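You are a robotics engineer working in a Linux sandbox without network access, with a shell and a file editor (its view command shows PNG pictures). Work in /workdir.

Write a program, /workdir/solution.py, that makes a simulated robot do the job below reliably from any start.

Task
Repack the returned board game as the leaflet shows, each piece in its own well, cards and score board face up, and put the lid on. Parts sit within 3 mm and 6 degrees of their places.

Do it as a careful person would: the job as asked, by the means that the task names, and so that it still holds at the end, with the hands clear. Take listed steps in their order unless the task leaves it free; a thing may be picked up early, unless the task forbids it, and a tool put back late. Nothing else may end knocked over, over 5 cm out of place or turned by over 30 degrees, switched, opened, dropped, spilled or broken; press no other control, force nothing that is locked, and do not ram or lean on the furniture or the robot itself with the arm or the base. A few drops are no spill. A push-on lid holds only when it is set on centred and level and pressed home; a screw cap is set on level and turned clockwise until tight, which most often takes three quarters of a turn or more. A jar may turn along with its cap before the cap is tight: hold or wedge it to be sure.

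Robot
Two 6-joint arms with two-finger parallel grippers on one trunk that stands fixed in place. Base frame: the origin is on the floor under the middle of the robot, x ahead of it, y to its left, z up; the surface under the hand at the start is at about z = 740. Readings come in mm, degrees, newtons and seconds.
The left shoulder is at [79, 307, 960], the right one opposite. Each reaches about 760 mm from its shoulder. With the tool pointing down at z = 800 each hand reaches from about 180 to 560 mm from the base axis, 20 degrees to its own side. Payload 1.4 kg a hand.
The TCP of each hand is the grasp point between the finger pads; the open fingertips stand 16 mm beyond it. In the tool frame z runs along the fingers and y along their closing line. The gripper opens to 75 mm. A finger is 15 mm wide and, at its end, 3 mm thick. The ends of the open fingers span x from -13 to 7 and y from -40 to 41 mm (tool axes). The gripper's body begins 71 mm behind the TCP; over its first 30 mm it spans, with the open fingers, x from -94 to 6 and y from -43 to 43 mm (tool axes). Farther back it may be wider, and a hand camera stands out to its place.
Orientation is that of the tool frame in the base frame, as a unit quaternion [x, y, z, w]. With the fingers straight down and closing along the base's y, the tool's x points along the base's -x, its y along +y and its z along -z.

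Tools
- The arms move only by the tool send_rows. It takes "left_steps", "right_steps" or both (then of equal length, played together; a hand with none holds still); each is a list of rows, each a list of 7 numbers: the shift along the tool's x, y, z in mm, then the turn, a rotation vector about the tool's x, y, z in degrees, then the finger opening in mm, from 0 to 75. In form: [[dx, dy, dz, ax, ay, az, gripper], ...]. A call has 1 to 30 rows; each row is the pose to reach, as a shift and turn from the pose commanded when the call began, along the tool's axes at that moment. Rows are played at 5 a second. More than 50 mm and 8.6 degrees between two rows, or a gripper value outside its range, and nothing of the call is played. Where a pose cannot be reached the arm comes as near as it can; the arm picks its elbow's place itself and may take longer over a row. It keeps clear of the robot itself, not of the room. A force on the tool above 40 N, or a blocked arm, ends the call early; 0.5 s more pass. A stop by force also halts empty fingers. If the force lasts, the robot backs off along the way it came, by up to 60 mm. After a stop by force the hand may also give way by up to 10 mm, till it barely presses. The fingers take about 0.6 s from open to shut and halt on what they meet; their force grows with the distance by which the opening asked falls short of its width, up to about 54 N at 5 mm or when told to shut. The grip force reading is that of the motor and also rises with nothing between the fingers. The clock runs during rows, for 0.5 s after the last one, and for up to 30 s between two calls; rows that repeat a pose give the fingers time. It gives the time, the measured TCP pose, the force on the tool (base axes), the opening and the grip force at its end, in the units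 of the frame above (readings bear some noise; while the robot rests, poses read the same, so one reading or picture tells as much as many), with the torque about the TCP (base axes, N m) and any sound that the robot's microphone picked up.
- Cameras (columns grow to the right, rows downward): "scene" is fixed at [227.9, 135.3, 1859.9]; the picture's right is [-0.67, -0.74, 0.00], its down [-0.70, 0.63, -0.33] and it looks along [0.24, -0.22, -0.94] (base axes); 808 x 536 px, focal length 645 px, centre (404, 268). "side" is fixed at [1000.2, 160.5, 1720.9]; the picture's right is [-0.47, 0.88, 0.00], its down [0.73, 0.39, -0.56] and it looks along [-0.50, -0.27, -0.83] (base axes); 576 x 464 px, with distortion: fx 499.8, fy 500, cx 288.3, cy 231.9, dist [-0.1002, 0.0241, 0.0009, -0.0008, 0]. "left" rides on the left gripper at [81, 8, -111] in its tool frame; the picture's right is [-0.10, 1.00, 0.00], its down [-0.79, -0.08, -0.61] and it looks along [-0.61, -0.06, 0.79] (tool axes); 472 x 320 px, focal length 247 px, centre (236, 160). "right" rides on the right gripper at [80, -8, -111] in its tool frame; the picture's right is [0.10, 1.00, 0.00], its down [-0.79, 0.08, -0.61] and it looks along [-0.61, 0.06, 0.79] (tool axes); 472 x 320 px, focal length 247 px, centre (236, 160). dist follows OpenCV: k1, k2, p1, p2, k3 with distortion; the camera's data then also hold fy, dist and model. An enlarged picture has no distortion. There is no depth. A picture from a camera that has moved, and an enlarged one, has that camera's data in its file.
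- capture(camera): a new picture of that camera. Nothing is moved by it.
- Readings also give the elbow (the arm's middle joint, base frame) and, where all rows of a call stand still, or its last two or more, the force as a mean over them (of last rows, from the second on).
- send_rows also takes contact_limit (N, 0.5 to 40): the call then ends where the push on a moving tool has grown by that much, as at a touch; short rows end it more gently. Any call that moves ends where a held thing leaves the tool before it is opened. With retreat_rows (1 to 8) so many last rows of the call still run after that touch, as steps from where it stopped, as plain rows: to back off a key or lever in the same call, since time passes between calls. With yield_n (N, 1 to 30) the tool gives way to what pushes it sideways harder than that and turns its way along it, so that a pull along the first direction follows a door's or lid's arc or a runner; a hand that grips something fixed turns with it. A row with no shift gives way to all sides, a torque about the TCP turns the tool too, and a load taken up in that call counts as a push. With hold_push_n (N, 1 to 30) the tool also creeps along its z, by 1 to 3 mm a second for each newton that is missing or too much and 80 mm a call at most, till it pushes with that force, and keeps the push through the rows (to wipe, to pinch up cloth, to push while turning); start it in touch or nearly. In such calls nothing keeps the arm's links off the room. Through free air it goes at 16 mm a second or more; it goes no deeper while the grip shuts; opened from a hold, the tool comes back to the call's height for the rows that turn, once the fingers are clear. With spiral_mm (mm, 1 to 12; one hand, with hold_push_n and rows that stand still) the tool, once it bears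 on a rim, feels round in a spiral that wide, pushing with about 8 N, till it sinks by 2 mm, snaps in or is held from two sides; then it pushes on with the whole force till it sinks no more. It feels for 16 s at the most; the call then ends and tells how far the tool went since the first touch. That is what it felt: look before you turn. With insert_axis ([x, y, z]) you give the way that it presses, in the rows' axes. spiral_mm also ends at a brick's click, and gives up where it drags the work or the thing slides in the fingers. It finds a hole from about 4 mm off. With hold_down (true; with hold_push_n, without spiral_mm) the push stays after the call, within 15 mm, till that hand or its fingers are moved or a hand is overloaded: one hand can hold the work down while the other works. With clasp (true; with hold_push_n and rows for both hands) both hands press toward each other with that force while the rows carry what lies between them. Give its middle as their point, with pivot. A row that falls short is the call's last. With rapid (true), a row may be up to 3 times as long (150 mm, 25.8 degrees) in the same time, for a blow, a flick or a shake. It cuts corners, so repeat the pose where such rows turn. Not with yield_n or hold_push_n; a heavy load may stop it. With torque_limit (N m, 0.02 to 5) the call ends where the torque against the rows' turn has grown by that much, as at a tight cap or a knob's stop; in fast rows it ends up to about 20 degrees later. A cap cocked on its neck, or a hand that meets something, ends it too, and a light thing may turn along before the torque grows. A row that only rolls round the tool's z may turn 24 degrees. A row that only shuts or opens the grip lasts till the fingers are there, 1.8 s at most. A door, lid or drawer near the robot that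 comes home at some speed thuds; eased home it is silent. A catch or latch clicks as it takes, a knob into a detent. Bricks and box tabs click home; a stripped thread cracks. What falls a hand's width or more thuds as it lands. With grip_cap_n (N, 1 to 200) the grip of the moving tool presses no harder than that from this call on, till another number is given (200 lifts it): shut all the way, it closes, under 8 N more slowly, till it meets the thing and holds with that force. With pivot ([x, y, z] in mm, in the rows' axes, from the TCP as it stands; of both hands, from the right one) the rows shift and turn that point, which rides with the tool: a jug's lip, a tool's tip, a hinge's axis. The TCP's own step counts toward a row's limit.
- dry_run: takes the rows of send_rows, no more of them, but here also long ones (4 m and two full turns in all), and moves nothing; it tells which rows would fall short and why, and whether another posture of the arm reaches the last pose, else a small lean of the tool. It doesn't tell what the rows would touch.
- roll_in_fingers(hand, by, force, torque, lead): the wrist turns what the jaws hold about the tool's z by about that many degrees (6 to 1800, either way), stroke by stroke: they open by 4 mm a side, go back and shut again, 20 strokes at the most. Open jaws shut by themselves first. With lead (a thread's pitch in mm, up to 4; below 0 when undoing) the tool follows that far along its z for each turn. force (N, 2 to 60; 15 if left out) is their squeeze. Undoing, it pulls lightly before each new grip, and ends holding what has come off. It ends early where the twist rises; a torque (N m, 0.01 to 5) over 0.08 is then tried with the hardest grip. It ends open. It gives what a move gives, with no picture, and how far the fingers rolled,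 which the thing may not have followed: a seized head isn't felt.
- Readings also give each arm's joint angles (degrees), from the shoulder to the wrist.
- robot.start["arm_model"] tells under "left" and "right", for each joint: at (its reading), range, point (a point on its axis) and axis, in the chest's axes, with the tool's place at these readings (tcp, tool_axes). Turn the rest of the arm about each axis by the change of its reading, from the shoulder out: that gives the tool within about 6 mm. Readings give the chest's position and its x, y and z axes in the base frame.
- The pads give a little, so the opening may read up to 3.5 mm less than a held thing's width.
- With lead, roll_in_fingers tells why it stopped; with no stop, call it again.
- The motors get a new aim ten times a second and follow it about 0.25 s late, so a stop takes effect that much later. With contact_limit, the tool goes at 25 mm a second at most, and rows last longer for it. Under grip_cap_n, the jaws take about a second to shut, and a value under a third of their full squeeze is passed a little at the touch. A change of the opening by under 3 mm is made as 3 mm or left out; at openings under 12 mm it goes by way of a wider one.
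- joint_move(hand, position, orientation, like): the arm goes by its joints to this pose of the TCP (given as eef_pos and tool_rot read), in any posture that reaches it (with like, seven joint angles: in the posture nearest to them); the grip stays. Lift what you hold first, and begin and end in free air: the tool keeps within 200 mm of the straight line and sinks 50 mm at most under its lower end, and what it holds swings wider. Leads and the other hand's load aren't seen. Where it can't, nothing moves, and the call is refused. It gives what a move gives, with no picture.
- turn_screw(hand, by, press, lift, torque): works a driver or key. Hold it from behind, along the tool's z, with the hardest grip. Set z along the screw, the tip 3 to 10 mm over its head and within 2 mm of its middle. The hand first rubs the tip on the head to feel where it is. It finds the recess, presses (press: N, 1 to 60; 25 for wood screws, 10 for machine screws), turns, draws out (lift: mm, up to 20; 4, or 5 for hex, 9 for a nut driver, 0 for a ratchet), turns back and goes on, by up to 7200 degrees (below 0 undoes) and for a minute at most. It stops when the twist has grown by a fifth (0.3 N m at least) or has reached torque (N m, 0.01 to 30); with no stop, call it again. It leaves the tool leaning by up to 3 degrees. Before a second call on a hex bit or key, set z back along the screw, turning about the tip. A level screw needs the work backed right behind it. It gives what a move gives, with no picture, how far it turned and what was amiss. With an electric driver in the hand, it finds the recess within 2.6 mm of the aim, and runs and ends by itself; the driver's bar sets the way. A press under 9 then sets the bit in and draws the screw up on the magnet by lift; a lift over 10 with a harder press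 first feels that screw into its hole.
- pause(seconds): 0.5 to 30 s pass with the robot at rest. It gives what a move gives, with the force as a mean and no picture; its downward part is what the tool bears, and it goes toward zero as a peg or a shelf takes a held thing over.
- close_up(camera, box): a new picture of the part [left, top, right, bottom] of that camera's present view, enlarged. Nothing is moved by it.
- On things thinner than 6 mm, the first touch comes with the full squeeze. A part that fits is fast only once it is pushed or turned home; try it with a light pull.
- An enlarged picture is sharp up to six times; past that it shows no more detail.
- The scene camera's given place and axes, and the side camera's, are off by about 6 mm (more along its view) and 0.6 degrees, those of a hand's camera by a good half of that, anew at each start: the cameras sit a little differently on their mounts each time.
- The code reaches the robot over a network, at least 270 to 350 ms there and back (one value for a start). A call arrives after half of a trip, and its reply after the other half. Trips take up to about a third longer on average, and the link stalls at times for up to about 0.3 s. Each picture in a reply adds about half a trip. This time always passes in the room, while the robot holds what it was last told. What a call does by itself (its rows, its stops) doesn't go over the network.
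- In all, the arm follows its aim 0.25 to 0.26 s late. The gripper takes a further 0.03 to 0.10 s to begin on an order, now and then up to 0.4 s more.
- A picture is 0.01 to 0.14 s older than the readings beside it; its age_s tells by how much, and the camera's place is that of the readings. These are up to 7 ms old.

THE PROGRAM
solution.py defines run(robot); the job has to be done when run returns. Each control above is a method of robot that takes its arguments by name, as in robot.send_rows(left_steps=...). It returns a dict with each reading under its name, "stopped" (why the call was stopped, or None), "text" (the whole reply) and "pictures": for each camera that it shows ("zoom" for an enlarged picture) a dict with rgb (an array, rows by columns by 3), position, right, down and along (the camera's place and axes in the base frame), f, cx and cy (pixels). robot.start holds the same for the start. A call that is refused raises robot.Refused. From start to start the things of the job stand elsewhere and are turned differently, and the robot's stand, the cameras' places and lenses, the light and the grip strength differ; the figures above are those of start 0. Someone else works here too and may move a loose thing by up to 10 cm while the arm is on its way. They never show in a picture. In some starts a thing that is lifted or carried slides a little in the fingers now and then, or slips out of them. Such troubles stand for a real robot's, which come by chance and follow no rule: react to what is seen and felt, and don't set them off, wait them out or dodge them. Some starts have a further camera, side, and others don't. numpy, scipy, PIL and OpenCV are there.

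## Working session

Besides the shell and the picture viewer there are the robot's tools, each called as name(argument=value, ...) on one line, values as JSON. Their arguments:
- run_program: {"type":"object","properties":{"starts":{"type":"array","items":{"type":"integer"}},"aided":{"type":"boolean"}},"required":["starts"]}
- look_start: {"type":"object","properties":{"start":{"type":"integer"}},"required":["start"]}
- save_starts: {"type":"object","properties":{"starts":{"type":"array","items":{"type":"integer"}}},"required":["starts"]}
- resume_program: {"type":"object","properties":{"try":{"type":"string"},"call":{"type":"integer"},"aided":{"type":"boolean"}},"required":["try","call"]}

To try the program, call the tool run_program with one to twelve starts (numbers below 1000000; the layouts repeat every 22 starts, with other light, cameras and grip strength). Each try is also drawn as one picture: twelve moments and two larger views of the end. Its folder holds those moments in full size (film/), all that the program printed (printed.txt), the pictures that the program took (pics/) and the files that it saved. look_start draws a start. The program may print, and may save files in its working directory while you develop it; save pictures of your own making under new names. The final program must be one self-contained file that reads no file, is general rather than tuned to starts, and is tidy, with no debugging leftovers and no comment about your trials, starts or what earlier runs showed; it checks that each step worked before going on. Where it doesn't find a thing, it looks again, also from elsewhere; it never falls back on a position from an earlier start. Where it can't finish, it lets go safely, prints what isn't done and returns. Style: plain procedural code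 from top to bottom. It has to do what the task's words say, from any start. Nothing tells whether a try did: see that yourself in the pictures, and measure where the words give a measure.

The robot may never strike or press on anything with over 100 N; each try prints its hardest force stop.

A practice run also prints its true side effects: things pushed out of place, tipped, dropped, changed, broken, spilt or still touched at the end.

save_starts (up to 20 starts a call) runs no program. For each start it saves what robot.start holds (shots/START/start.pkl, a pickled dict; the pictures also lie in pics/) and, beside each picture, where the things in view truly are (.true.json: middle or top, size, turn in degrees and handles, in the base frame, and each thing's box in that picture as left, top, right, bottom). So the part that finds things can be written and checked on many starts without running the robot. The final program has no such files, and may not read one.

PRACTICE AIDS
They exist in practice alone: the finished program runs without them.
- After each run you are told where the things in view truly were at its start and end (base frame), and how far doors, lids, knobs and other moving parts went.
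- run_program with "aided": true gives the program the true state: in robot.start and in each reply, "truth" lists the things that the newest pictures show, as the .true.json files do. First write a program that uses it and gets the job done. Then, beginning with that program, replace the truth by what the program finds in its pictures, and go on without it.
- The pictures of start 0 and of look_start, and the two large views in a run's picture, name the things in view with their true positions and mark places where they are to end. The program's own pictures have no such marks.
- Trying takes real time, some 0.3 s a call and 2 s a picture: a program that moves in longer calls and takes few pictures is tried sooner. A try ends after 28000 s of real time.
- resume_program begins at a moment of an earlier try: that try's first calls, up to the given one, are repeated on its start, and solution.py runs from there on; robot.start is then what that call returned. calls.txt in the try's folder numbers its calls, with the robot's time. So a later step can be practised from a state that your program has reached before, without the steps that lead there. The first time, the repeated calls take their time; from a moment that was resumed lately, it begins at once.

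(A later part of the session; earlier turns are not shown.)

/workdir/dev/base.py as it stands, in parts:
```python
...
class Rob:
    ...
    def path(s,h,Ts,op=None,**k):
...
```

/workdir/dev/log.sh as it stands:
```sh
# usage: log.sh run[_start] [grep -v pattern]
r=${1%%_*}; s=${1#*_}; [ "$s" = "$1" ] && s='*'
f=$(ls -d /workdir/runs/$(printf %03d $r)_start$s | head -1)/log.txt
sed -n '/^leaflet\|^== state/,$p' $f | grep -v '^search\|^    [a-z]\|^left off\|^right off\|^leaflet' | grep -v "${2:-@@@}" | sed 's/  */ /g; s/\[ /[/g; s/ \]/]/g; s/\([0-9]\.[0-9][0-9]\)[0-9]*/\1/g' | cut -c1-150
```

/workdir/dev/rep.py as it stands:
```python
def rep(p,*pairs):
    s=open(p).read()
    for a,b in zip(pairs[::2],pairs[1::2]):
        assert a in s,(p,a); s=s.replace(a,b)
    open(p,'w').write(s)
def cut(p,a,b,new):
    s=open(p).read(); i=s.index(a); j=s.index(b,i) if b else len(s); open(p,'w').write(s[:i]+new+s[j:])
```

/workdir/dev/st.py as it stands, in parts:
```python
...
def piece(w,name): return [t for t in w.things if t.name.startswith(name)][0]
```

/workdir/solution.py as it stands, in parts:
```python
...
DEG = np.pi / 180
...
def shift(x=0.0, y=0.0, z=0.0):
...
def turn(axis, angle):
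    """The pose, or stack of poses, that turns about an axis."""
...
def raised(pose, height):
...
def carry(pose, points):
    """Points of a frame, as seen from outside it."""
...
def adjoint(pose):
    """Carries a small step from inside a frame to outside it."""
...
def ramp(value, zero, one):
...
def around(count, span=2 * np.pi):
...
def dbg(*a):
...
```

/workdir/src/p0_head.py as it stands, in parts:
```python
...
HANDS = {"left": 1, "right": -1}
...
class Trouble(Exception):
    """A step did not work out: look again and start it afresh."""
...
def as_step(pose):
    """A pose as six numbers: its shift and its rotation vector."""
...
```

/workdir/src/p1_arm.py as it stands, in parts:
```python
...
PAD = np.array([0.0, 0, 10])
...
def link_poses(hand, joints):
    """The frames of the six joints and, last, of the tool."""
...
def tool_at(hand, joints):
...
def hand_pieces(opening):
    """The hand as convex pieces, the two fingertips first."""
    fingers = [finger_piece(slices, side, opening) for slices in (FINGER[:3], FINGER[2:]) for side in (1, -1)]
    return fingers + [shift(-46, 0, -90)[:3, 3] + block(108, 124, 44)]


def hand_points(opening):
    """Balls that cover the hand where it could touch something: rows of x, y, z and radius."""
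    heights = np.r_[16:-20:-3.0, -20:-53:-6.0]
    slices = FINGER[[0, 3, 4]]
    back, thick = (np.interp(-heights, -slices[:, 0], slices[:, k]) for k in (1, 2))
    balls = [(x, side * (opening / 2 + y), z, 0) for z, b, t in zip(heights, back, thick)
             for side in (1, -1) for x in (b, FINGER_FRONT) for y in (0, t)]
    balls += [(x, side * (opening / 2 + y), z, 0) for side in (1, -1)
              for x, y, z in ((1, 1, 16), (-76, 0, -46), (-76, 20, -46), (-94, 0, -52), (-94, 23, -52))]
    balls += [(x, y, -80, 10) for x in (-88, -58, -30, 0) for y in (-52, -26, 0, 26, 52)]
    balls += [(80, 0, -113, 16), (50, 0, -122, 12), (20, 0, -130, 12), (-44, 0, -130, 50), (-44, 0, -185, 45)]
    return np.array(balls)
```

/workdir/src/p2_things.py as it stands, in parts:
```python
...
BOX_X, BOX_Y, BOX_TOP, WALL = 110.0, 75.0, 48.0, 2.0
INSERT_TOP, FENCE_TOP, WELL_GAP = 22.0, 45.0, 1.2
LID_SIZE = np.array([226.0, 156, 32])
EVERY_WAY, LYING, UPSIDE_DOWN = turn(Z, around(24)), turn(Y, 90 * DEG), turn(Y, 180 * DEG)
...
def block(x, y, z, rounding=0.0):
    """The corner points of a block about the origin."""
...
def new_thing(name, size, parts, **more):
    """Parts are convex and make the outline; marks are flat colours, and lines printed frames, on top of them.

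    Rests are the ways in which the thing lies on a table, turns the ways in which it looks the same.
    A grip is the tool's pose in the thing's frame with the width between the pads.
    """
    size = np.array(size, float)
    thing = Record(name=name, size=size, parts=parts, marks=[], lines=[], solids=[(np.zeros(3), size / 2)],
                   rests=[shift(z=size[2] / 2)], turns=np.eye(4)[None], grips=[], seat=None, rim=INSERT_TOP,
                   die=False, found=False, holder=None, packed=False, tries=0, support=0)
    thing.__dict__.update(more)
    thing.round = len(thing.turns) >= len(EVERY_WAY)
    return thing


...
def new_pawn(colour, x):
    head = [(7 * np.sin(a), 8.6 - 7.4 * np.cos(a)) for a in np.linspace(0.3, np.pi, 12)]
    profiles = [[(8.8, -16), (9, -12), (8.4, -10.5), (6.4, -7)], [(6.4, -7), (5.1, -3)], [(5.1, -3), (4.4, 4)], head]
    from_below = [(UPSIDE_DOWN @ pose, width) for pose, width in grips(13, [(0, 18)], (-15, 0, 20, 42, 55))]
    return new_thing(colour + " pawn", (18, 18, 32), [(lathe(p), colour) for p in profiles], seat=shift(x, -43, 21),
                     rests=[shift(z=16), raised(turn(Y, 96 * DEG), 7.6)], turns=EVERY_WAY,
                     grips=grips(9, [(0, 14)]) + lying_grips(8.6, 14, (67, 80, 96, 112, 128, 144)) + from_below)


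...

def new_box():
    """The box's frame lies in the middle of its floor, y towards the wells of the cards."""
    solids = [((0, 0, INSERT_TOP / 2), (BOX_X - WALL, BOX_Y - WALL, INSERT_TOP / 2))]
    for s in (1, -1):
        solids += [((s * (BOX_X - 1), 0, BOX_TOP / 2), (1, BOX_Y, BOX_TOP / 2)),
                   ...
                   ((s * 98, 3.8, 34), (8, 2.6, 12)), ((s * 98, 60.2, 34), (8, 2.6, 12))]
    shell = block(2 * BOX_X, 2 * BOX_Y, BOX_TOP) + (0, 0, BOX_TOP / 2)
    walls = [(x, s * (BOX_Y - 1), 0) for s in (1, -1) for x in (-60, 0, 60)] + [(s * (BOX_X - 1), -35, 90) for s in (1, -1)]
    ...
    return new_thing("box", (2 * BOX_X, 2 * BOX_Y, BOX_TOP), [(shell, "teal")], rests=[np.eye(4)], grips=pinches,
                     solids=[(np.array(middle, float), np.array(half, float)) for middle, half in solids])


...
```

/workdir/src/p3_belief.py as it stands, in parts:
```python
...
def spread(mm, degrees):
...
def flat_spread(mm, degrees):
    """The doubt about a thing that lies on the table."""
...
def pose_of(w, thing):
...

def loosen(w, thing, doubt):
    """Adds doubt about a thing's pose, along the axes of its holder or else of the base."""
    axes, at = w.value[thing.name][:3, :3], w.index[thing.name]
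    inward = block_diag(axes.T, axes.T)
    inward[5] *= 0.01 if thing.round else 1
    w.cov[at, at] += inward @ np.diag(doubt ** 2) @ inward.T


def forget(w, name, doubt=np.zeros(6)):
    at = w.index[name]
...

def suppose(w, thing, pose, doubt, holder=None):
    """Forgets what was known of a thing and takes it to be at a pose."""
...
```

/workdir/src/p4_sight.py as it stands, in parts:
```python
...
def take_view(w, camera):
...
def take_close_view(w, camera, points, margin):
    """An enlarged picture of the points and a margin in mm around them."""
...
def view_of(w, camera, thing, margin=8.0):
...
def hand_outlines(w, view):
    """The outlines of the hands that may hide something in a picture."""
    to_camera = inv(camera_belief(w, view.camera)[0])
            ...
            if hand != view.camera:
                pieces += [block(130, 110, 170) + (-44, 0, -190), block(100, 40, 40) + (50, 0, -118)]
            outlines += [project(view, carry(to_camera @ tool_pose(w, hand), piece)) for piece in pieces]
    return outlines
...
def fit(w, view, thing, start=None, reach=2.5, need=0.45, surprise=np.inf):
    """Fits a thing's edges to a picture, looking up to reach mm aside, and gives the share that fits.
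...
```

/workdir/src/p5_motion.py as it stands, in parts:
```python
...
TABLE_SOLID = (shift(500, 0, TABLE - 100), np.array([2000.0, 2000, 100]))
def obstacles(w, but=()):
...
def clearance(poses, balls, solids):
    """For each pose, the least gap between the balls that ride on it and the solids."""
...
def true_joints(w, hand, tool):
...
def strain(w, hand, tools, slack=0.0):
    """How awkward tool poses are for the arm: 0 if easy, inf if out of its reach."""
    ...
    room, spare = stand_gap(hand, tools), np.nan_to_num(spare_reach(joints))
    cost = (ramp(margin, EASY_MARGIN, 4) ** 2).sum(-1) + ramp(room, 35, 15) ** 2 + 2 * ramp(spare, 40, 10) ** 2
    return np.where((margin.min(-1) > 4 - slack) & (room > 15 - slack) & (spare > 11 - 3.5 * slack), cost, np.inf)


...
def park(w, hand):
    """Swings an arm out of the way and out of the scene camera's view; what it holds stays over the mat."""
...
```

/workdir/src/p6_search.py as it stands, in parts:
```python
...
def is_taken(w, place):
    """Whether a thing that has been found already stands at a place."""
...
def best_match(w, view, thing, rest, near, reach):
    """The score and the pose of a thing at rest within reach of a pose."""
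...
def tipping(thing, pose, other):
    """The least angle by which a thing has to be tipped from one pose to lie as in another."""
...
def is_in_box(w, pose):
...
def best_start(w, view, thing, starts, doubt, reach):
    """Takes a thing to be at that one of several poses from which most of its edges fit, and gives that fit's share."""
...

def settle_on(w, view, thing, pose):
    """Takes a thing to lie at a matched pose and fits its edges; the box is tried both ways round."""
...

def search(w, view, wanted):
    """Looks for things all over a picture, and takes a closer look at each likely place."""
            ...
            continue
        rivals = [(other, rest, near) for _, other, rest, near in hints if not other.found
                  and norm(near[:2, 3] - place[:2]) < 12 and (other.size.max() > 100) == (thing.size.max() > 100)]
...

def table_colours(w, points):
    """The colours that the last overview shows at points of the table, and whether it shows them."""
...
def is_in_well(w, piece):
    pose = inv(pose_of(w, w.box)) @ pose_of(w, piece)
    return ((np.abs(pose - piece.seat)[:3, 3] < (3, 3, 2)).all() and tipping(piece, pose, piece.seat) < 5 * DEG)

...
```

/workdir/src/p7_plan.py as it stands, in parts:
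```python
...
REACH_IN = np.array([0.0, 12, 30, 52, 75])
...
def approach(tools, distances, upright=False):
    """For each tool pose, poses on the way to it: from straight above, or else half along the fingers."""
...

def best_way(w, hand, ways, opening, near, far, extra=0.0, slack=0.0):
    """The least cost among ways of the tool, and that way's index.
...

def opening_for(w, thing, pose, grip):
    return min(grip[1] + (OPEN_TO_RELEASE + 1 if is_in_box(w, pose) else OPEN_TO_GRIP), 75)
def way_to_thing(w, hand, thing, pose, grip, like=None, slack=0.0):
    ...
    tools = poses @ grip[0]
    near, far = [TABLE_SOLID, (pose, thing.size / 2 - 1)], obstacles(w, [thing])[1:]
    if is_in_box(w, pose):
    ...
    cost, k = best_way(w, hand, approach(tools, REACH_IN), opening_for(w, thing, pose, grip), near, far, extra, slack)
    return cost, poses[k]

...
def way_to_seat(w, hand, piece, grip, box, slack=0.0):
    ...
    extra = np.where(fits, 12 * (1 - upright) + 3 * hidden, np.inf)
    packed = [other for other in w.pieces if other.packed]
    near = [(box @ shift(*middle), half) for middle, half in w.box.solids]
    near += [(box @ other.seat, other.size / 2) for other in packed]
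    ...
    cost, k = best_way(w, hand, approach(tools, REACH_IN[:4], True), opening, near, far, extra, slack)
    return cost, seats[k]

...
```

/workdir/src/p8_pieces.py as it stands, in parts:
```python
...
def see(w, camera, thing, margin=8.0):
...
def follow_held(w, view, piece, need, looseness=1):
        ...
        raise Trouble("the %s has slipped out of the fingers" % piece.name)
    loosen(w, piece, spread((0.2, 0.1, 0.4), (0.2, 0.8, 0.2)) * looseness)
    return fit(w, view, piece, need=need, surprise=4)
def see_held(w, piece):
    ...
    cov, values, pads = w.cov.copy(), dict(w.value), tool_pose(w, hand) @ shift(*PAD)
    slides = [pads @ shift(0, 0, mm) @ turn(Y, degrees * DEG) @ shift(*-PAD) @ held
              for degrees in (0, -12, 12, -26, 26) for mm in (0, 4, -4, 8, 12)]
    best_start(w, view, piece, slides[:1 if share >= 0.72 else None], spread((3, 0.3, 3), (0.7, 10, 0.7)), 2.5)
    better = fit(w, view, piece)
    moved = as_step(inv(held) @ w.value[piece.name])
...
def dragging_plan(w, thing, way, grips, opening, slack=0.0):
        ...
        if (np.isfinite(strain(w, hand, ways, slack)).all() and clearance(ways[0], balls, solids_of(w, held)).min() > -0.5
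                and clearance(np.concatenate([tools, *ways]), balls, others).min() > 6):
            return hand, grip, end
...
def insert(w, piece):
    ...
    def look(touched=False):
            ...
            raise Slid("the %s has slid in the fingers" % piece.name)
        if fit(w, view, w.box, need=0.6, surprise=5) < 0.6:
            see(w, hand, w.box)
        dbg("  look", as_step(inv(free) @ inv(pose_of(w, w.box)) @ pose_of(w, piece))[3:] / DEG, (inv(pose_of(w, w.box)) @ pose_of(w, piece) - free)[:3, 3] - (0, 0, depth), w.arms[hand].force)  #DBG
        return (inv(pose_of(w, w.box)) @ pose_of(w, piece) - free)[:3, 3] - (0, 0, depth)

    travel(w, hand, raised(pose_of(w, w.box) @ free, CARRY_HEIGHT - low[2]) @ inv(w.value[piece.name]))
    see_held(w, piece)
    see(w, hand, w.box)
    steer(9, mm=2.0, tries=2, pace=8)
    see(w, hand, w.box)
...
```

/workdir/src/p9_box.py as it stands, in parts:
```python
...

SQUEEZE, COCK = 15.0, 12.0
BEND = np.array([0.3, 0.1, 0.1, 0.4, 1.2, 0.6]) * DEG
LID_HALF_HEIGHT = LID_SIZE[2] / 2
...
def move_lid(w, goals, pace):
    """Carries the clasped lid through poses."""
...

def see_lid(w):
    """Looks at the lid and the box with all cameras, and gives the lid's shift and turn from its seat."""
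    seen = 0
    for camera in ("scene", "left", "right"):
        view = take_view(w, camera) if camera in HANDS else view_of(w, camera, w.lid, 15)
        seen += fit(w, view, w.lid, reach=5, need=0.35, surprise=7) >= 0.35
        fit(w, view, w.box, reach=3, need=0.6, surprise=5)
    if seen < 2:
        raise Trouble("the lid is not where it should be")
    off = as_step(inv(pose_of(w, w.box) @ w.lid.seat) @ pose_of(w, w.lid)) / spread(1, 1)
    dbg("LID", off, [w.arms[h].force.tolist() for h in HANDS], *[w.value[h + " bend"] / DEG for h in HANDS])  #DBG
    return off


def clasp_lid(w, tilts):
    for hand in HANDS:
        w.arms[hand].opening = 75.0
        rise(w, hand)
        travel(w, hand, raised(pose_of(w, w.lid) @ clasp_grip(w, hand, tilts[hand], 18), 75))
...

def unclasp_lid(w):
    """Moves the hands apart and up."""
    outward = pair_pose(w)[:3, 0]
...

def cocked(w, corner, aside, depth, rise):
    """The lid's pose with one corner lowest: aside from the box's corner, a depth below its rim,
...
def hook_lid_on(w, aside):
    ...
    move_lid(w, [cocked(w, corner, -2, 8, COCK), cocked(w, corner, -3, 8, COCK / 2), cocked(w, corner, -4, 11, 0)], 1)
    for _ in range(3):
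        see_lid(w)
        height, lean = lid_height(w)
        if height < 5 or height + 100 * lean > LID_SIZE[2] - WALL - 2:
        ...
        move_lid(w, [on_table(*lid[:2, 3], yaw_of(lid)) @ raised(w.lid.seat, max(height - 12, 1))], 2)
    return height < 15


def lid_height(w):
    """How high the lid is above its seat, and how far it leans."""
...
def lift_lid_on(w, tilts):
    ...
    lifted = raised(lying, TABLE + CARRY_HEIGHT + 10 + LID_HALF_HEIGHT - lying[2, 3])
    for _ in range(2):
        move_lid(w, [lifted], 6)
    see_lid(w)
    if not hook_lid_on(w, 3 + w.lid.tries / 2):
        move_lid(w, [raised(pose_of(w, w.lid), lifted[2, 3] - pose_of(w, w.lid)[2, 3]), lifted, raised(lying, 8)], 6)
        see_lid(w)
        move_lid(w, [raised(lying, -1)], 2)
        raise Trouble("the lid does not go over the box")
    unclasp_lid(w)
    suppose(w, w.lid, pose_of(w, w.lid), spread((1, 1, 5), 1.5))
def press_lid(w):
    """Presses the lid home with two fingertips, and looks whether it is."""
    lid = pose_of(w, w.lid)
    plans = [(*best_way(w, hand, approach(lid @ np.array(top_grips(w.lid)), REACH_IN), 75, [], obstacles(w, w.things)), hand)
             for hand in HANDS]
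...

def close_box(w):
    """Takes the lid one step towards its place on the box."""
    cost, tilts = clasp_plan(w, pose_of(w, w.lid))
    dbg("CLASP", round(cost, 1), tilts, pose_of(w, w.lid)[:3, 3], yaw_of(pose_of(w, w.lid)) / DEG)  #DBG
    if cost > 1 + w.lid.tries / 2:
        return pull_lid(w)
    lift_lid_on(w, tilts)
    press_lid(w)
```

View /workdir/v/a.png

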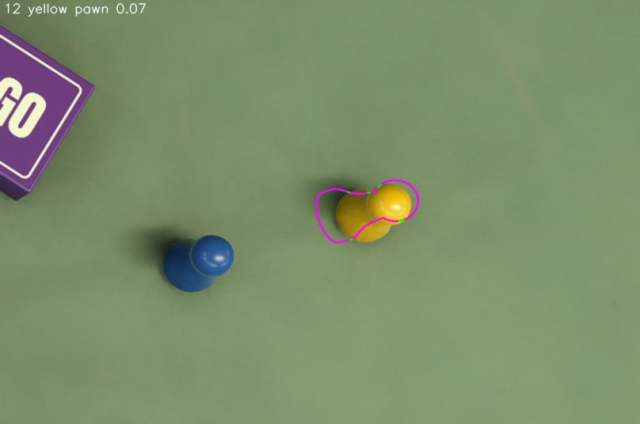

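```bash
cd /workdir && cat > /tmp/e.py <<'E'
import sys; sys.path.insert(0,'dev')
from rep import *
rep('src/p1_arm.py','shift(-46, 0, -90)[:3, 3] + block(108, 124, 44)','block(108, 124, 50) + (-46, 0, -87)',
 'np.r_[16:-20:-3.0, -20:-53:-6.0]','np.r_[16:-32:-3.0, -32:-53:-4.0]')
rep('src/p2_things.py',
 'die=False, found=False,','die=False, swivel=0.7, found=False,',
 'rests=[shift(z=16), raised(turn(Y, 96 * DEG), 7.6)], turns=EVERY_WAY,','rests=[shift(z=16), raised(turn(Y, 96 * DEG), 7.6)], turns=EVERY_WAY, swivel=9,',
 '''A grip is the tool's pose in the thing's frame with the width between the pads.''',
 '''A grip is the tool's pose in the thing's frame with the width between the pads. The swivel tells by how many
    degrees the thing may tip sideways between the pads.''')
cut('src/p2_things.py','def new_box():','    shell = block','''def box_walls(thickness):
    """The blocks that stand above the insert: the walls, made thick outwards, and the fence of the score board."""
    half, walls = thickness / 2, []
    for s in (1, -1):
        walls += [((s * (BOX_X - WALL + half), 0, BOX_TOP / 2), (half, BOX_Y, BOX_TOP / 2)),
                  ((0, s * (BOX_Y - WALL + half), BOX_TOP / 2), (BOX_X, half, BOX_TOP / 2)),
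                  ((s * 104, 32, 34), (3, 31, 12)), ((s * 98, 3.8, 34), (8, 2.6, 12)), ((s * 98, 60.2, 34), (8, 2.6, 12))]
    return np.array(walls, float)


def new_box():
    """The box's frame lies in the middle of its floor, y towards the wells of the cards."""
    insert = np.array([(0, 0, INSERT_TOP / 2), (BOX_X - WALL, BOX_Y - WALL, INSERT_TOP / 2)])
''')
rep('src/p2_things.py','solids=[(np.array(middle, float), np.array(half, float)) for middle, half in solids])','solids=[insert, *box_walls(WALL)])')
cut('src/p3_belief.py','def loosen(','def forget','''def loosen(w, thing, doubt):
    """Adds doubt about a thing's pose: along the base's axes, or about the pads along the axes of its holder."""
    pose, at = w.value[thing.name], w.index[thing.name]
    inward = adjoint(inv(pose) @ shift(*(PAD if thing.holder else pose[:3, 3])))
    inward[5] *= 0.01 if thing.round else 1
    w.cov[at, at] += inward @ np.diag(doubt ** 2) @ inward.T


''')
rep('src/p4_sight.py','''                pieces += [block(130, 110, 170) + (-44, 0, -190), block(100, 40, 40) + (50, 0, -118)]
''','''                links = inv(tool_at(hand, arm.joints)) @ link_poses(hand, arm.joints)
                pieces += [block(130, 110, 170) + (-44, 0, -190), block(100, 40, 40) + (50, 0, -118),
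                           carry(links[1], block(80, 100, 330) + (0, 0, 132)), carry(links[2], block(320, 80, 90) + (122, 0, 50))]
''','"""The outlines of the hands that may hide something in a picture."""','"""The outlines of the hands and arms that may hide something in a picture."""')
# planning
cut('src/p7_plan.py','def best_way(','def opening_for','''def best_way(w, hand, ways, opening, limits, extra=0.0, slack=0.0):
    """The least cost among ways of the tool, and that way's index.

    Each limit gives solids, the least gap that the hand must keep from them, and a gap that is ample.
    A plan that is under way is given some mm of slack.
    """
    costs = strain(w, hand, ways, slack).max(1) + 2 * (1 + ways[:, 0, 2, 2]) + extra
    balls, best = hand_points(min(opening, 75)), (np.inf, 0)
    for k in np.argsort(costs):
        cost = costs[k]
        for solids, least, ample in limits:
            if cost < best[0]:
                gap = clearance(ways[k], balls, solids).min()
                cost += 2 * ramp(gap, ample, least) ** 2 if gap > least - slack else np.inf
        best = min(best, (cost, k))
    return best


def box_limits(w, box, but):
    """The limits for a hand that reaches into the box: the insert, the walls, and the pieces in their wells."""
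    packed = [(box @ piece.seat, piece.size / 2) for piece in w.pieces if piece.packed and piece is not but]
    middle, half = w.box.solids[0]
    return [([(box @ shift(*middle), half)] + packed, 1, 1.5),
            ([(box @ shift(*middle), half) for middle, half in box_walls(12)], 1, 5)]


''')
cut('src/p7_plan.py','    near, far = [TABLE_SOLID, (pose','    return cost, poses[k]','''    limits = [([TABLE_SOLID, (pose, thing.size / 2 - 1)], 1, 1.1), (obstacles(w, [thing])[1:], 3, 18)]
    if is_in_box(w, pose):
        limits = [limits[0], (limits[1][0], 1, 1.1), *box_limits(w, pose_of(w, w.box), thing)]
    extra = 0 if like is None else np.nan_to_num(norm(true_joints(w, hand, tools) - like, axis=1))
    cost, k = best_way(w, hand, approach(tools, REACH_IN), opening_for(w, thing, pose, grip), limits, extra, slack)
''')
cut('src/p7_plan.py','    packed = [other for other in w.pieces if other.packed]\n    near','    return cost, seats[k]','''    limits = box_limits(w, box, piece)
    if norm((box - pose_of(w, w.box))[:3]) < 5:
        limits.append((obstacles(w, [other for other in w.pieces if other.packed] + [piece, w.box]), 3, 18))
    cost, k = best_way(w, hand, approach(tools, REACH_IN[:4], True), opening, limits, extra, slack)
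''')
rep('src/p9_box.py','REACH_IN), 75, [], obstacles(w, w.things)), hand)','REACH_IN), 75, [(obstacles(w, w.things), 3, 18)]), hand)')
rep('src/p5_motion.py','+ 2 * ramp(spare, 40, 10) ** 2\n','+ 2 * ramp(spare, 40, 10) ** 2\n    cost += 4 * ramp(spare, 11, 0)\n')
rep('src/p8_pieces.py','balls, others).min() > 6):','balls, others).min() > 6 - 1.5 * slack):')
# held pieces
rep('src/p8_pieces.py','spread((0.2, 0.1, 0.4), (0.2, 0.8, 0.2)) * looseness','spread((0.2, 0.1, 0.4), (max(0.2, piece.swivel / 12), 0.8, 0.2)) * looseness',
'''    slides = [pads @ shift(0, 0, mm) @ turn(Y, degrees * DEG) @ shift(*-PAD) @ held
              for degrees in (0, -12, 12, -26, 26) for mm in (0, 4, -4, 8, 12)]
    best_start(w, view, piece, slides[:1 if share >= 0.72 else None], spread((3, 0.3, 3), (0.7, 10, 0.7)), 2.5)
''','''    slides = [pads @ shift(0, 0, mm) @ turn(Y, degrees * DEG) @ turn(X, aside * DEG) @ shift(*-PAD) @ held
              for aside in (0, -12, 12) if abs(aside) < 2 * piece.swivel
              for degrees in (0, -12, 12, -26, 26) for mm in (0, 4, -4, 8, 12)]
    best_start(w, view, piece, slides[:1 if share >= 0.72 else None], spread((3, 0.3, 3), (piece.swivel, 10, 0.7)), 2.5)
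''')
rep('src/p8_pieces.py','''        if fit(w, view, w.box, need=0.6, surprise=5) < 0.6:
            see(w, hand, w.box)
''','''        if fit(w, view, w.box, need=0.6, surprise=5) < 0.6:
            see(w, hand, w.box)
        if piece.size.max() > 100:
            # The ends of a long piece lie out of the hand camera's view.
            view = view_of(w, "scene", w.box, 15)
            fit(w, view, w.box, need=0.5, surprise=5)
            loosen(w, piece, spread((2, 0, 0), 0))
            fit(w, view, piece, reach=6, need=0.5, surprise=5)
''')
# search
cut('src/p6_search.py','def settle_on(','def search(w','''def settle_on(w, view, thing, matches):
    """Takes a thing to lie at that one of some matched poses where its edges fit best, unless that is doubtful."""
    score = max(score for score, _ in matches)
    starts = [pose for other, pose in matches if other > score - 0.15]
    best_start(w, view, thing, starts[0] @ turn(Z, around(2)) if thing is w.box else starts, flat_spread(6, 3), 5)
    pose, large = pose_of(w, thing), thing.size.max() > 100
    suppose(w, thing, pose, flat_spread(20, 10))
    if fit(w, view, thing, reach=4 if large else 2.5, need=0.4) < (0.4 if large else 0.5):
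        suppose(w, thing, pose, flat_spread(5, 4))
        thing.found = large or score > 0.75


''')
cut('src/p6_search.py','        rivals = [(other, rest, near)','def table_colours','''        large = thing.size.max() > 100
        rivals = {other.name: (other, near) for _, other, _, near in hints[::-1]
                  if not other.found and norm(near[:2, 3] - place[:2]) < 12 and (other.size.max() > 100) == large}
        tried += [(other, place) for other, _ in rivals.values()]
        close = take_close_view(w, view.camera, carry(pose, block(*thing.size)), 34)
        results = [(other, [best_match(w, close, other, rest, near, 14 if large else 24) for rest in other.rests])
                   for other, near in reversed(rivals.values())]
        winner, matches = max(results, key=lambda result: max(score for score, _ in result[1]))
        dbg("search", view.camera, thing.name, place, "->", winner.name, [(o.name, [round(s, 2) for s, _ in m]) for o, m in results])  #DBG
        matches = [(score, pose) for score, pose in matches if score > (0.4 if large else 0.56) and not is_taken(w, pose[:3, 3])]
        if matches:
            settle_on(w, close, winner, matches)


''')
rep('src/p6_search.py','''    return ((np.abs(pose - piece.seat)[:3, 3] < (3, 3, 2)).all() and tipping(piece, pose, piece.seat) < 5 * DEG)''',
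'''    level = tipping(piece, pose, piece.seat) < min(5 * DEG, 5.6 / piece.size.max())
    return level and (np.abs(pose - piece.seat)[:3, 3] < (3, 3, 2)).all()''')
E
python /tmp/e.py && python dev/build.py && sed -n '/^def find_again/,/^def follow(/p' solution.py >/dev/null; grep -n "settle_on" src/*.py
```

```text
2448 lines
src/p6_search.py:65:def settle_on(w, view, thing, matches):
src/p6_search.py:99:            settle_on(w, close, winner, matches)
```

```bash
cd /workdir && cat > /tmp/e.py <<'E'
import sys; sys.path.insert(0,'dev')
from rep import *
p='src/p9_box.py'
rep(p,'SQUEEZE, COCK = 15.0, 12.0','SQUEEZE, HOOK_DEPTH, COCK_X, COCK_Y = 15.0, 13.0, 17.0, 19.0')
cut(p,'def see_lid(w):','    off = as_step(inv(pose_of(w, w.box)','''def see_lid(w):
    """Looks with all cameras at the box and the clasped lid, which may have swung between the fingertips."""
    views = [view_of(w, "scene", w.lid, 15)] + [take_view(w, hand) for hand in HANDS]
    swings = pose_of(w, w.lid) @ shift(z=8) @ turn(X, np.array([0, -5, 5, -11, 11]) * DEG) @ shift(z=-8)
    loosen(w, w.lid, spread(0, (0, 2, 0)))

    def share_at(pose):
        w.value["lid"] = pose
        return sum(fit(w, view, w.lid, reach=5, need=np.inf, surprise=7) for view in views)

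    w.value["lid"] = swings[0] if share_at(swings[0]) > 2.1 else max(swings, key=share_at)
    seen = 0
    for view in views:
        seen += fit(w, view, w.lid, reach=5, need=0.35, surprise=7) >= 0.35
        fit(w, view, w.box, reach=3, need=0.6, surprise=5)
    if seen < 2:
        raise Trouble("the lid is not where it should be")
''')
rep(p,'''    off = as_step(inv(pose_of(w, w.box) @ w.lid.seat) @ pose_of(w, w.lid)) / spread(1, 1)
''','''    off = as_step(inv(pose_of(w, w.box) @ w.lid.seat) @ pose_of(w, w.lid)) / spread(1, 1)  #DBG
''','''  #DBG
    return off
''','  #DBG\n')
cut(p,'def cocked(','    for _ in range(3):\n        see_lid(w)\n        height','''def cocked(w, aside, depth, rises):
    """The lid's pose with its near left corner lowest: aside from the box's corner along x and y,
    a depth below the rim, and with the next corners along x and y higher by the rises."""
    corner = np.sign(pose_of(w, w.box)[:2, :2].T @ (-1, 1))
    inside, outside = corner * (LID_SIZE[:2] / 2 - WALL), corner * (np.array([BOX_X, BOX_Y]) + aside)
    tilt = turn(Y, rises[0] / 2 / inside[0]) @ turn(X, -rises[1] / 2 / inside[1])
    return pose_of(w, w.box) @ shift(*outside, BOX_TOP - depth) @ tilt @ shift(*-inside, LID_HALF_HEIGHT)


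def hook_lid_on(w, gap):
    """Hooks one corner of the lid over the box. Then draws it against the left wall and lowers its right end,
    and draws it against the near wall and lowers its far side."""
    for depth, pace in ((-20, 8), (-6, 2), (3, 2), (HOOK_DEPTH, 2)):
        see_lid(w)
        move_lid(w, [cocked(w, gap, depth, (COCK_X, COCK_Y))], pace)
    for steps in ([((-2, gap), (COCK_X, COCK_Y)), ((-3.5, gap), (0, COCK_Y))], [((1, -2), (0, COCK_Y)), ((1, -4), (0, 0))]):
        see_lid(w)
        loosen(w, w.box, flat_spread(4, 1))
        move_lid(w, [cocked(w, aside, HOOK_DEPTH, rises) for aside, rises in steps], 1)
''')
cut(p,'    return height < 15\n','def lid_height','''    if height >= 15:
        raise Trouble("the lid does not go over the box")


''')
cut(p,'    for _ in range(2):\n        move_lid(w, [lifted], 6)','    unclasp_lid(w)\n    suppose','''    try:
        for _ in range(2):
            move_lid(w, [lifted], 6)
        hook_lid_on(w, 3 + w.lid.tries / 3)
    except Trouble:
        move_lid(w, [raised(pose_of(w, w.lid), lifted[2, 3] - pose_of(w, w.lid)[2, 3]), lifted, raised(lying, 12)], 6)
        move_lid(w, [raised(lying, -2)], 2)
        raise
''')
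cut(p,'def close_box(w):','    cost, tilts = clasp_plan','''def close_box(w):
    """Takes the lid one step towards its place on the box."""
    if is_in_box(w, pose_of(w, w.lid)) and lid_height(w)[0] < 15:
        return press_lid(w)
    if not is_in_box(w, pose_of(w, w.lid)):
        check_board(w)
''')
rep(p,'''def close_box(w):''','''def check_board(w):
    """Looks from above, with the hands out of the way, whether the score board lies within its fence."""
    board = w.pieces[-1]
    for hand in HANDS:
        park(w, hand)
    see(w, "scene", w.box, 20)
    seat = pose_of(w, board)
    loosen(w, board, flat_spread(4, 1))
    if fit(w, view_of(w, "scene", board, 15), board, reach=8) < 0.45 or norm((pose_of(w, board) - seat)[:2, 3]) > 2.8:
        board.packed = board.found = False
        raise Trouble("the score board does not lie within its fence")
    dbg("BOARD", (pose_of(w, board) - seat)[:3, 3])  #DBG


def close_box(w):''')
E
python /tmp/e.py && python dev/build.py && sed -n '/^def hook_lid_on/,/^def press_lid/p' src/p9_box.py
```

```text
2474 lines
def hook_lid_on(w, gap):
    """Hooks one corner of the lid over the box. Then draws it against the left wall and lowers its right end,
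    and draws it against the near wall and lowers its far side."""
    for depth, pace in ((-20, 8), (-6, 2), (3, 2), (HOOK_DEPTH, 2)):
        see_lid(w)
        move_lid(w, [cocked(w, gap, depth, (COCK_X, COCK_Y))], pace)
    for steps in ([((-2, gap), (COCK_X, COCK_Y)), ((-3.5, gap), (0, COCK_Y))], [((1, -2), (0, COCK_Y)), ((1, -4), (0, 0))]):
        see_lid(w)
        loosen(w, w.box, flat_spread(4, 1))
        move_lid(w, [cocked(w, aside, HOOK_DEPTH, rises) for aside, rises in steps], 1)
    for _ in range(3):
        see_lid(w)
        height, lean = lid_height(w)
        if height < 5 or height + 100 * lean > LID_SIZE[2] - WALL - 2:
            break
        lid = pose_of(w, w.lid)
        move_lid(w, [on_table(*lid[:2, 3], yaw_of(lid)) @ raised(w.lid.seat, max(height - 12, 1))], 2)
    if height >= 15:
        raise Trouble("the lid does not go over the box")


def lid_height(w):
    """How high the lid is above its seat, and how far it leans."""
    lid = pose_of(w, w.lid)
    return lid[2, 3] - TABLE - w.lid.seat[2, 3], np.arccos(min(lid[2, 2], 1))


def lift_lid_on(w, tilts):
    """Lifts the lid between both hands and sets it on the box; if it does not go on, it is laid down again."""
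    for hand in HANDS:
        park(w, hand)
    see(w, "scene", w.box, 20)
    clasp_lid(w, tilts)
    lying = pose_of(w, w.lid)
    lifted = raised(lying, TABLE + CARRY_HEIGHT + 10 + LID_HALF_HEIGHT - lying[2, 3])
    try:
        for _ in range(2):
            move_lid(w, [lifted], 6)
        hook_lid_on(w, 3 + w.lid.tries / 3)
    except Trouble:
        move_lid(w, [raised(pose_of(w, w.lid), lifted[2, 3] - pose_of(w, w.lid)[2, 3]), lifted, raised(lying, 12)], 6)
        move_lid(w, [raised(lying, -2)], 2)
        raise
    unclasp_lid(w)
    suppose(w, w.lid, pose_of(w, w.lid), spread((1, 1, 5), 1.5))


def press_lid(w):
```

```bash
cd /workdir && python dev/build.py 35_14:538
```

```text
/workdir/runs/035_start14
2475 lines
```

resume_program(try="035_start14", call=538)

```text
start 14: the program ran to its end; ended at 1236 s after 147 calls; force stops 0; side effects: none; picture: runs/036_start14/film.png
truly, at the start (base frame, mm): blue game box middle [589.0, 152.0, 764.0], turned 100.0 degrees; game pawn middle [673.0, 381.0, 756.0], turned -62.0 degrees; game pawn middle [456.0, 195.0, 756.0], turned 31.0 degrees; game pawn middle [373.0, 149.0, 756.0], turned -9.0 degrees; game pawn middle [582.0, 348.0, 756.0], turned -161.0 degrees; game die middle [446.0, 537.0, 749.0], turned 12.0 degrees; game die middle [398.0, 268.0, 749.0], turned -174.0 degrees; sand timer middle [483.0, 360.0, 775.0], turned -108.0 degrees; token tub middle [464.0, 412.0, 753.0], turned 169.0 degrees; card pack middle [403.0, 79.0, 749.0], turned -110.0 degrees; card pack middle [297.0, 512.0, 749.0], turned 40.0 degrees; score board middle [290.0, -63.0, 746.0], turned -75.0 degrees; picture lid middle [562.0, -166.0, 756.0], turned -83.0 degrees
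truly, at the end (base frame, mm): blue game box middle [317.0, -2.0, 764.0], turned -90.0 degrees; game pawn middle [273.0, 84.0, 761.0], turned -4.0 degrees; game pawn middle [273.0, 53.0, 761.0], turned -45.0 degrees; game pawn middle [273.0, 21.0, 761.0], turned 36.0 degrees; game pawn middle [273.0, -9.0, 761.0], turned 20.0 degrees; game die middle [267.0, -83.0, 762.0], turned -89.0 degrees; game die middle [268.0, -48.0, 762.0], turned 90.0 degrees; sand timer middle [299.0, -64.0, 761.0], turned 1.0 degrees; token tub middle [349.0, -78.0, 759.0], turned 138.0 degrees; card pack middle [347.0, 62.0, 763.0], turned -90.0 degrees; card pack middle [348.0, -16.0, 763.0], turned -89.0 degrees; score board middle [348.0, -3.0, 778.0], turned -90.0 degrees; picture lid middle [317.0, -2.0, 774.0], turned -89.0 degrees
The game is packed and its lid is on.
```

```bash
cd /workdir && sh dev/log.sh 36_14 'lid f\|box f' | cut -c1-170 | tail -60; ls runs/036_start14/dbg | head -50 | tr '\n' ' '
```

```text
 fit 17 left red pawn f1424 n50 share 0.94 step [-0.11 0.96 0.07] [-0.14 -0.21 -0.01] chi 1.0 
SEAT red pawn True 0.94 [-0.95 -0.1 0.08] t=992/306
 fit 19 left blue pawn f1236 n35 share 0.86 step [-0.58 -0.1 -0.] [0.25 -0.05 0.] chi 0.6 
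SEAT blue pawn True 0.86 [0.1 -0.57 -0.] t=992/307
SEAT yellow pawn False 0.0 [0. 0. 0.] t=992/307
 fit 23 left yellow pawn f992 n67 share 0.94 step [0.75 -0.61 0.28] [0.41 0.37 0.01] chi 1.2 
SEAT yellow pawn True 0.94 [0.61 0.74 0.27] t=1005/310
PACK score board 0.1 right 0.0 t=1005/310
 again score board [0.72, 0.72] [1.0, 1.0, 1.0]
 fit 24 right score board f331 n136 share 1.00 step [1.19 -0.82 -0.14] [-0.04 -0.06 -0.06] chi 0.6 
 fit 25 right score board f309 n131 share 1.00 step [1.12 -0.41 -0.16] [-0.05 -0.12 -0.02] chi 0.9 
 fit 26 right score board f247 n106 share 1.00 step [-0.02 -0.04 -0.11] [-0.02 -0. -0.] chi 0.2 
 grip error [-0.05 0.09 -0.43 -0.2 -0.92 0.06]
 width 49.6 50
 fit 27 right score board f247 n75 share 0.93 step [0.43 0.25 0.03] [0.16 0.01 0.03] chi 1.6 
 slide? 0.93 0.93 71 70 [-0.01 0.44 -0.04 -0.07 0.15 -0.04] 1.2
 fit 28 right score board f247 n76 share 0.93 step [0.44 0.27 -0.08] [0.22 0.02 0.04] chi 1.4 
 fit 29 right score board f247 n72 share 0.99 step [0.61 0.05 0.43] [0.14 -0.09 -0.11] chi 1.9 
 slide? 0.99 0.99 72 71 [-0.05 -0.54 -0.41 0.09 -0.14 0.12] 2.9
 fit 30 right score board f247 n73 share 0.99 step [0.55 -0. 0.23] [0.08 -0.03 -0.08] chi 3.4 
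 fit 33 right score board f247 n73 share 1.00 step [0.13 0.02 -0.11] [0.37 -0.01 0.03] chi 1.0 
 fit 36 scene score board f2161 n54 share 0.78 step [0.04 0.75 0.24] [-0.38 0.75 -0.26] chi 2.9 
 look [-0.53 1.1 0.04] [-0.93 0.03 0.32] [4.9 6.7 -2.4]
 fit 37 right score board f247 n70 share 0.93 step [0.23 0.09 0.21] [0.58 0. -0.01] chi 1.6 
 fit 40 scene score board f2158 n53 share 0.79 step [0.01 0.73 1.13] [-1.02 -0.21 -0.13] chi 4.8 
 look [-0.09 0.9 -0.11] [-0.94 0.71 3.57] [3.5 4.9 -1.8]
 fit 41 right score board f247 n72 share 0.99 step [-0.06 0.03 -0.02] [0.64 0. 0.03] chi 0.9 
 fit 44 scene score board f2157 n53 share 0.72 step [0.07 0.49 1.02] [-0.95 -0.3 -0.17] chi 4.8 
 look [0.25 0.69 -0.13] [-0.32 -0.26 2.22] [5.9 6.6 -2.7]
 fit 45 right score board f247 n73 share 0.96 step [0.04 -0.03 -0.08] [-0.38 -0. -0.12] chi 0.7 
 fit 48 scene score board f2156 n51 share 0.73 step [-0.04 -0.29 1.4] [-0.84 -0.54 -0.05] chi 4.9 
 look [1.17 -0.04 -0.26] [0.92 -0.22 -4.5] [0.1 0.7 2.2]
 fit 51 right score board f319 n134 share 1.00 step [0.03 -0.3 -0.5] [0.57 0.24 -0.22] chi 1.0 
SEAT score board True 1.0 [0.3 0.03 -0.45] t=1072/344
== state 600
 fit 53 scene score board f3326 n135 share 0.73 step [0.17 1.42 -0.5] [6.73 -0.01 -2.08] chi 3.5 
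BOARD [0.19 1.43 -0.42] t=1081/347
CLASP inf {'left': 0, 'right': 0} [559.9 -162.93 756.02] -82.99 t=1081/347
PULL lid right 50 [559.9 -162.93] [490. -100.] 22.0 t=1081/349
 again lid [0.74, 0.76] [0.73, 0.73, 0.73]
 again lid [0.73, 0.79] [0.82, 0.82, 0.82]
== state 616
 fit 58 scene score board f3326 n137 share 0.74 step [0.16 1.3 -0.65] [7.2 3.83 -2.] chi 4.2 
BOARD [0.18 1.31 -0.56] t=1111/361
CLASP 0.3 {'left': 12, 'right': 12} [509.4 -110.17 756.07] -85.60 t=1111/361
 again lid [0.7, 0.7] [0.93, 0.93, 0.93]
 again lid [0.71, 0.77] [1.0, 1.0, 1.0]
 play left t=1146 err [0.39 10.47 2.29] F [-8.4, 10.1, 5.9] 
LID [115.81 196.01 -18.65 -0.79 0.11 3.85] [[-8.4, 10.1, 5.9], [7.0, -6.5, 2.9]] [-0.02 -0.02 -0. 0.21 0.61 0.35] [-0.32 0.01 -0.01 -0.15 0.75 0.1] t=
LID [116.16 195.2 52.9 -1.7 -0.1 3.88] [[3.8, 2.0, 1.3], [3.2, -2.9, -2.6]] [0.09 -0.04 -0.01 0.35 0.89 0.26] [-0.39 0.03 0. -0.1 0.55 0.18] t=1154/37
LID [-2.92 -10.49 70.16 5.76 -3.5 -2.46] [[4.1, -0.1, -1.1], [2.6, -2.0, -0.6]] [0.01 -0.04 -0.04 0.22 0.62 0.15] [-0.36 -0. -0.01 -0. 0.51 -0.17] t=1
LID [-4.3 -7.36 51.33 6.29 -4.01 0.24] [[1.5, 2.6, 2.7], [-2.9, -5.8, 0.6]] [0.11 -0.05 -0.08 0.28 0.56 0.2] [-0.4 -0.03 0. 0.09 0.46 -0.26] t=1170/38
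LID [-5.11 -4.55 44.54 7.29 -4.63 0.29] [[0.1, 2.8, 2.7], [0.3, -2.6, 2.6]] [0.02 -0.05 -0.07 0.27 0.71 0.25] [-0.42 -0.04 0.01 0.12 0.41 -0.33] t=117
LID [-4.85 -4.65 35. 7.18 -4.35 0.31] [[1.1, 4.1, 2.6], [1.1, -1.3, 2.2]] [0. -0.05 -0.07 0.24 0.69 0.2] [-0.48 -0.04 0.04 0.01 0.5 -0.43] t=1178/394
LID [0.52 -3.84 26.25 7.61 -0.03 -0.17] [[-4.6, 7.6, -0.5], [-0.8, -2.0, 3.2]] [0.06 -0.04 -0.08 0.25 0.63 0.23] [-0.51 -0.04 0.04 0.02 0.49 -0.42] t=
LID [0.32 1.64 18.13 -2.73 0.2 -0.1] [[-5.9, 4.2, -0.7], [-5.2, -5.4, 0.0]] [0.06 -0.03 -0.09 0.24 0.71 0.27] [-0.56 -0.04 0.06 -0. 0.45 -0.44] t=1193
LID [-0.01 0.54 4.78 -0.36 -0.14 0.27] [[-1.3, 4.4, 1.7], [0.5, -4.2, 2.5]] [0.14 -0.04 -0.1 0.25 0.77 0.29] [-0.58 -0.04 0.08 -0.04 0.32 -0.58] t=119
 play left t=1225 err [-3.91 1.02 9.75] F [-3.1, 4.5, 20.1] 
PRESS [-3.1 4.5 20.1] [-0.11 0.76 3.74] t=1225/422
HOME 0.21 0.55 t=1234/427
0001.jpg 0001.pkl 0002.jpg 0002.pkl 0003.jpg 0003.pkl 0004.jpg 0004.pkl 0005.jpg 0005.pkl 0006.jpg 0006.pkl 0007.jpg 0007.pkl 0008.jpg 0008.pkl 0009.jpg 0009.pkl 0010.jpg 0010.pkl 0011.jpg 0011.pkl 0012.jpg 0012.pkl 0013.jpg 0013.pkl 0014.jpg 0014.pkl 0015.jpg 0015.pkl 0016.jpg 0016.pkl 0017.jpg 0017.pkl 0018.jpg 0018.pkl 0019.jpg 0019.pkl 0020.jpg 0020.pkl 0021.jpg 0021.pkl 0022.jpg 0022.pkl 0023.jpg 0023.pkl 0024.jpg 0024.pkl 0025.jpg 0025.pkl 
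```

```bash
cd /workdir && python dev/mont.py v/a.png 2 800 runs/036_start14/dbg/00{35,40,52,53}.jpg
```

```text
(no output)
```

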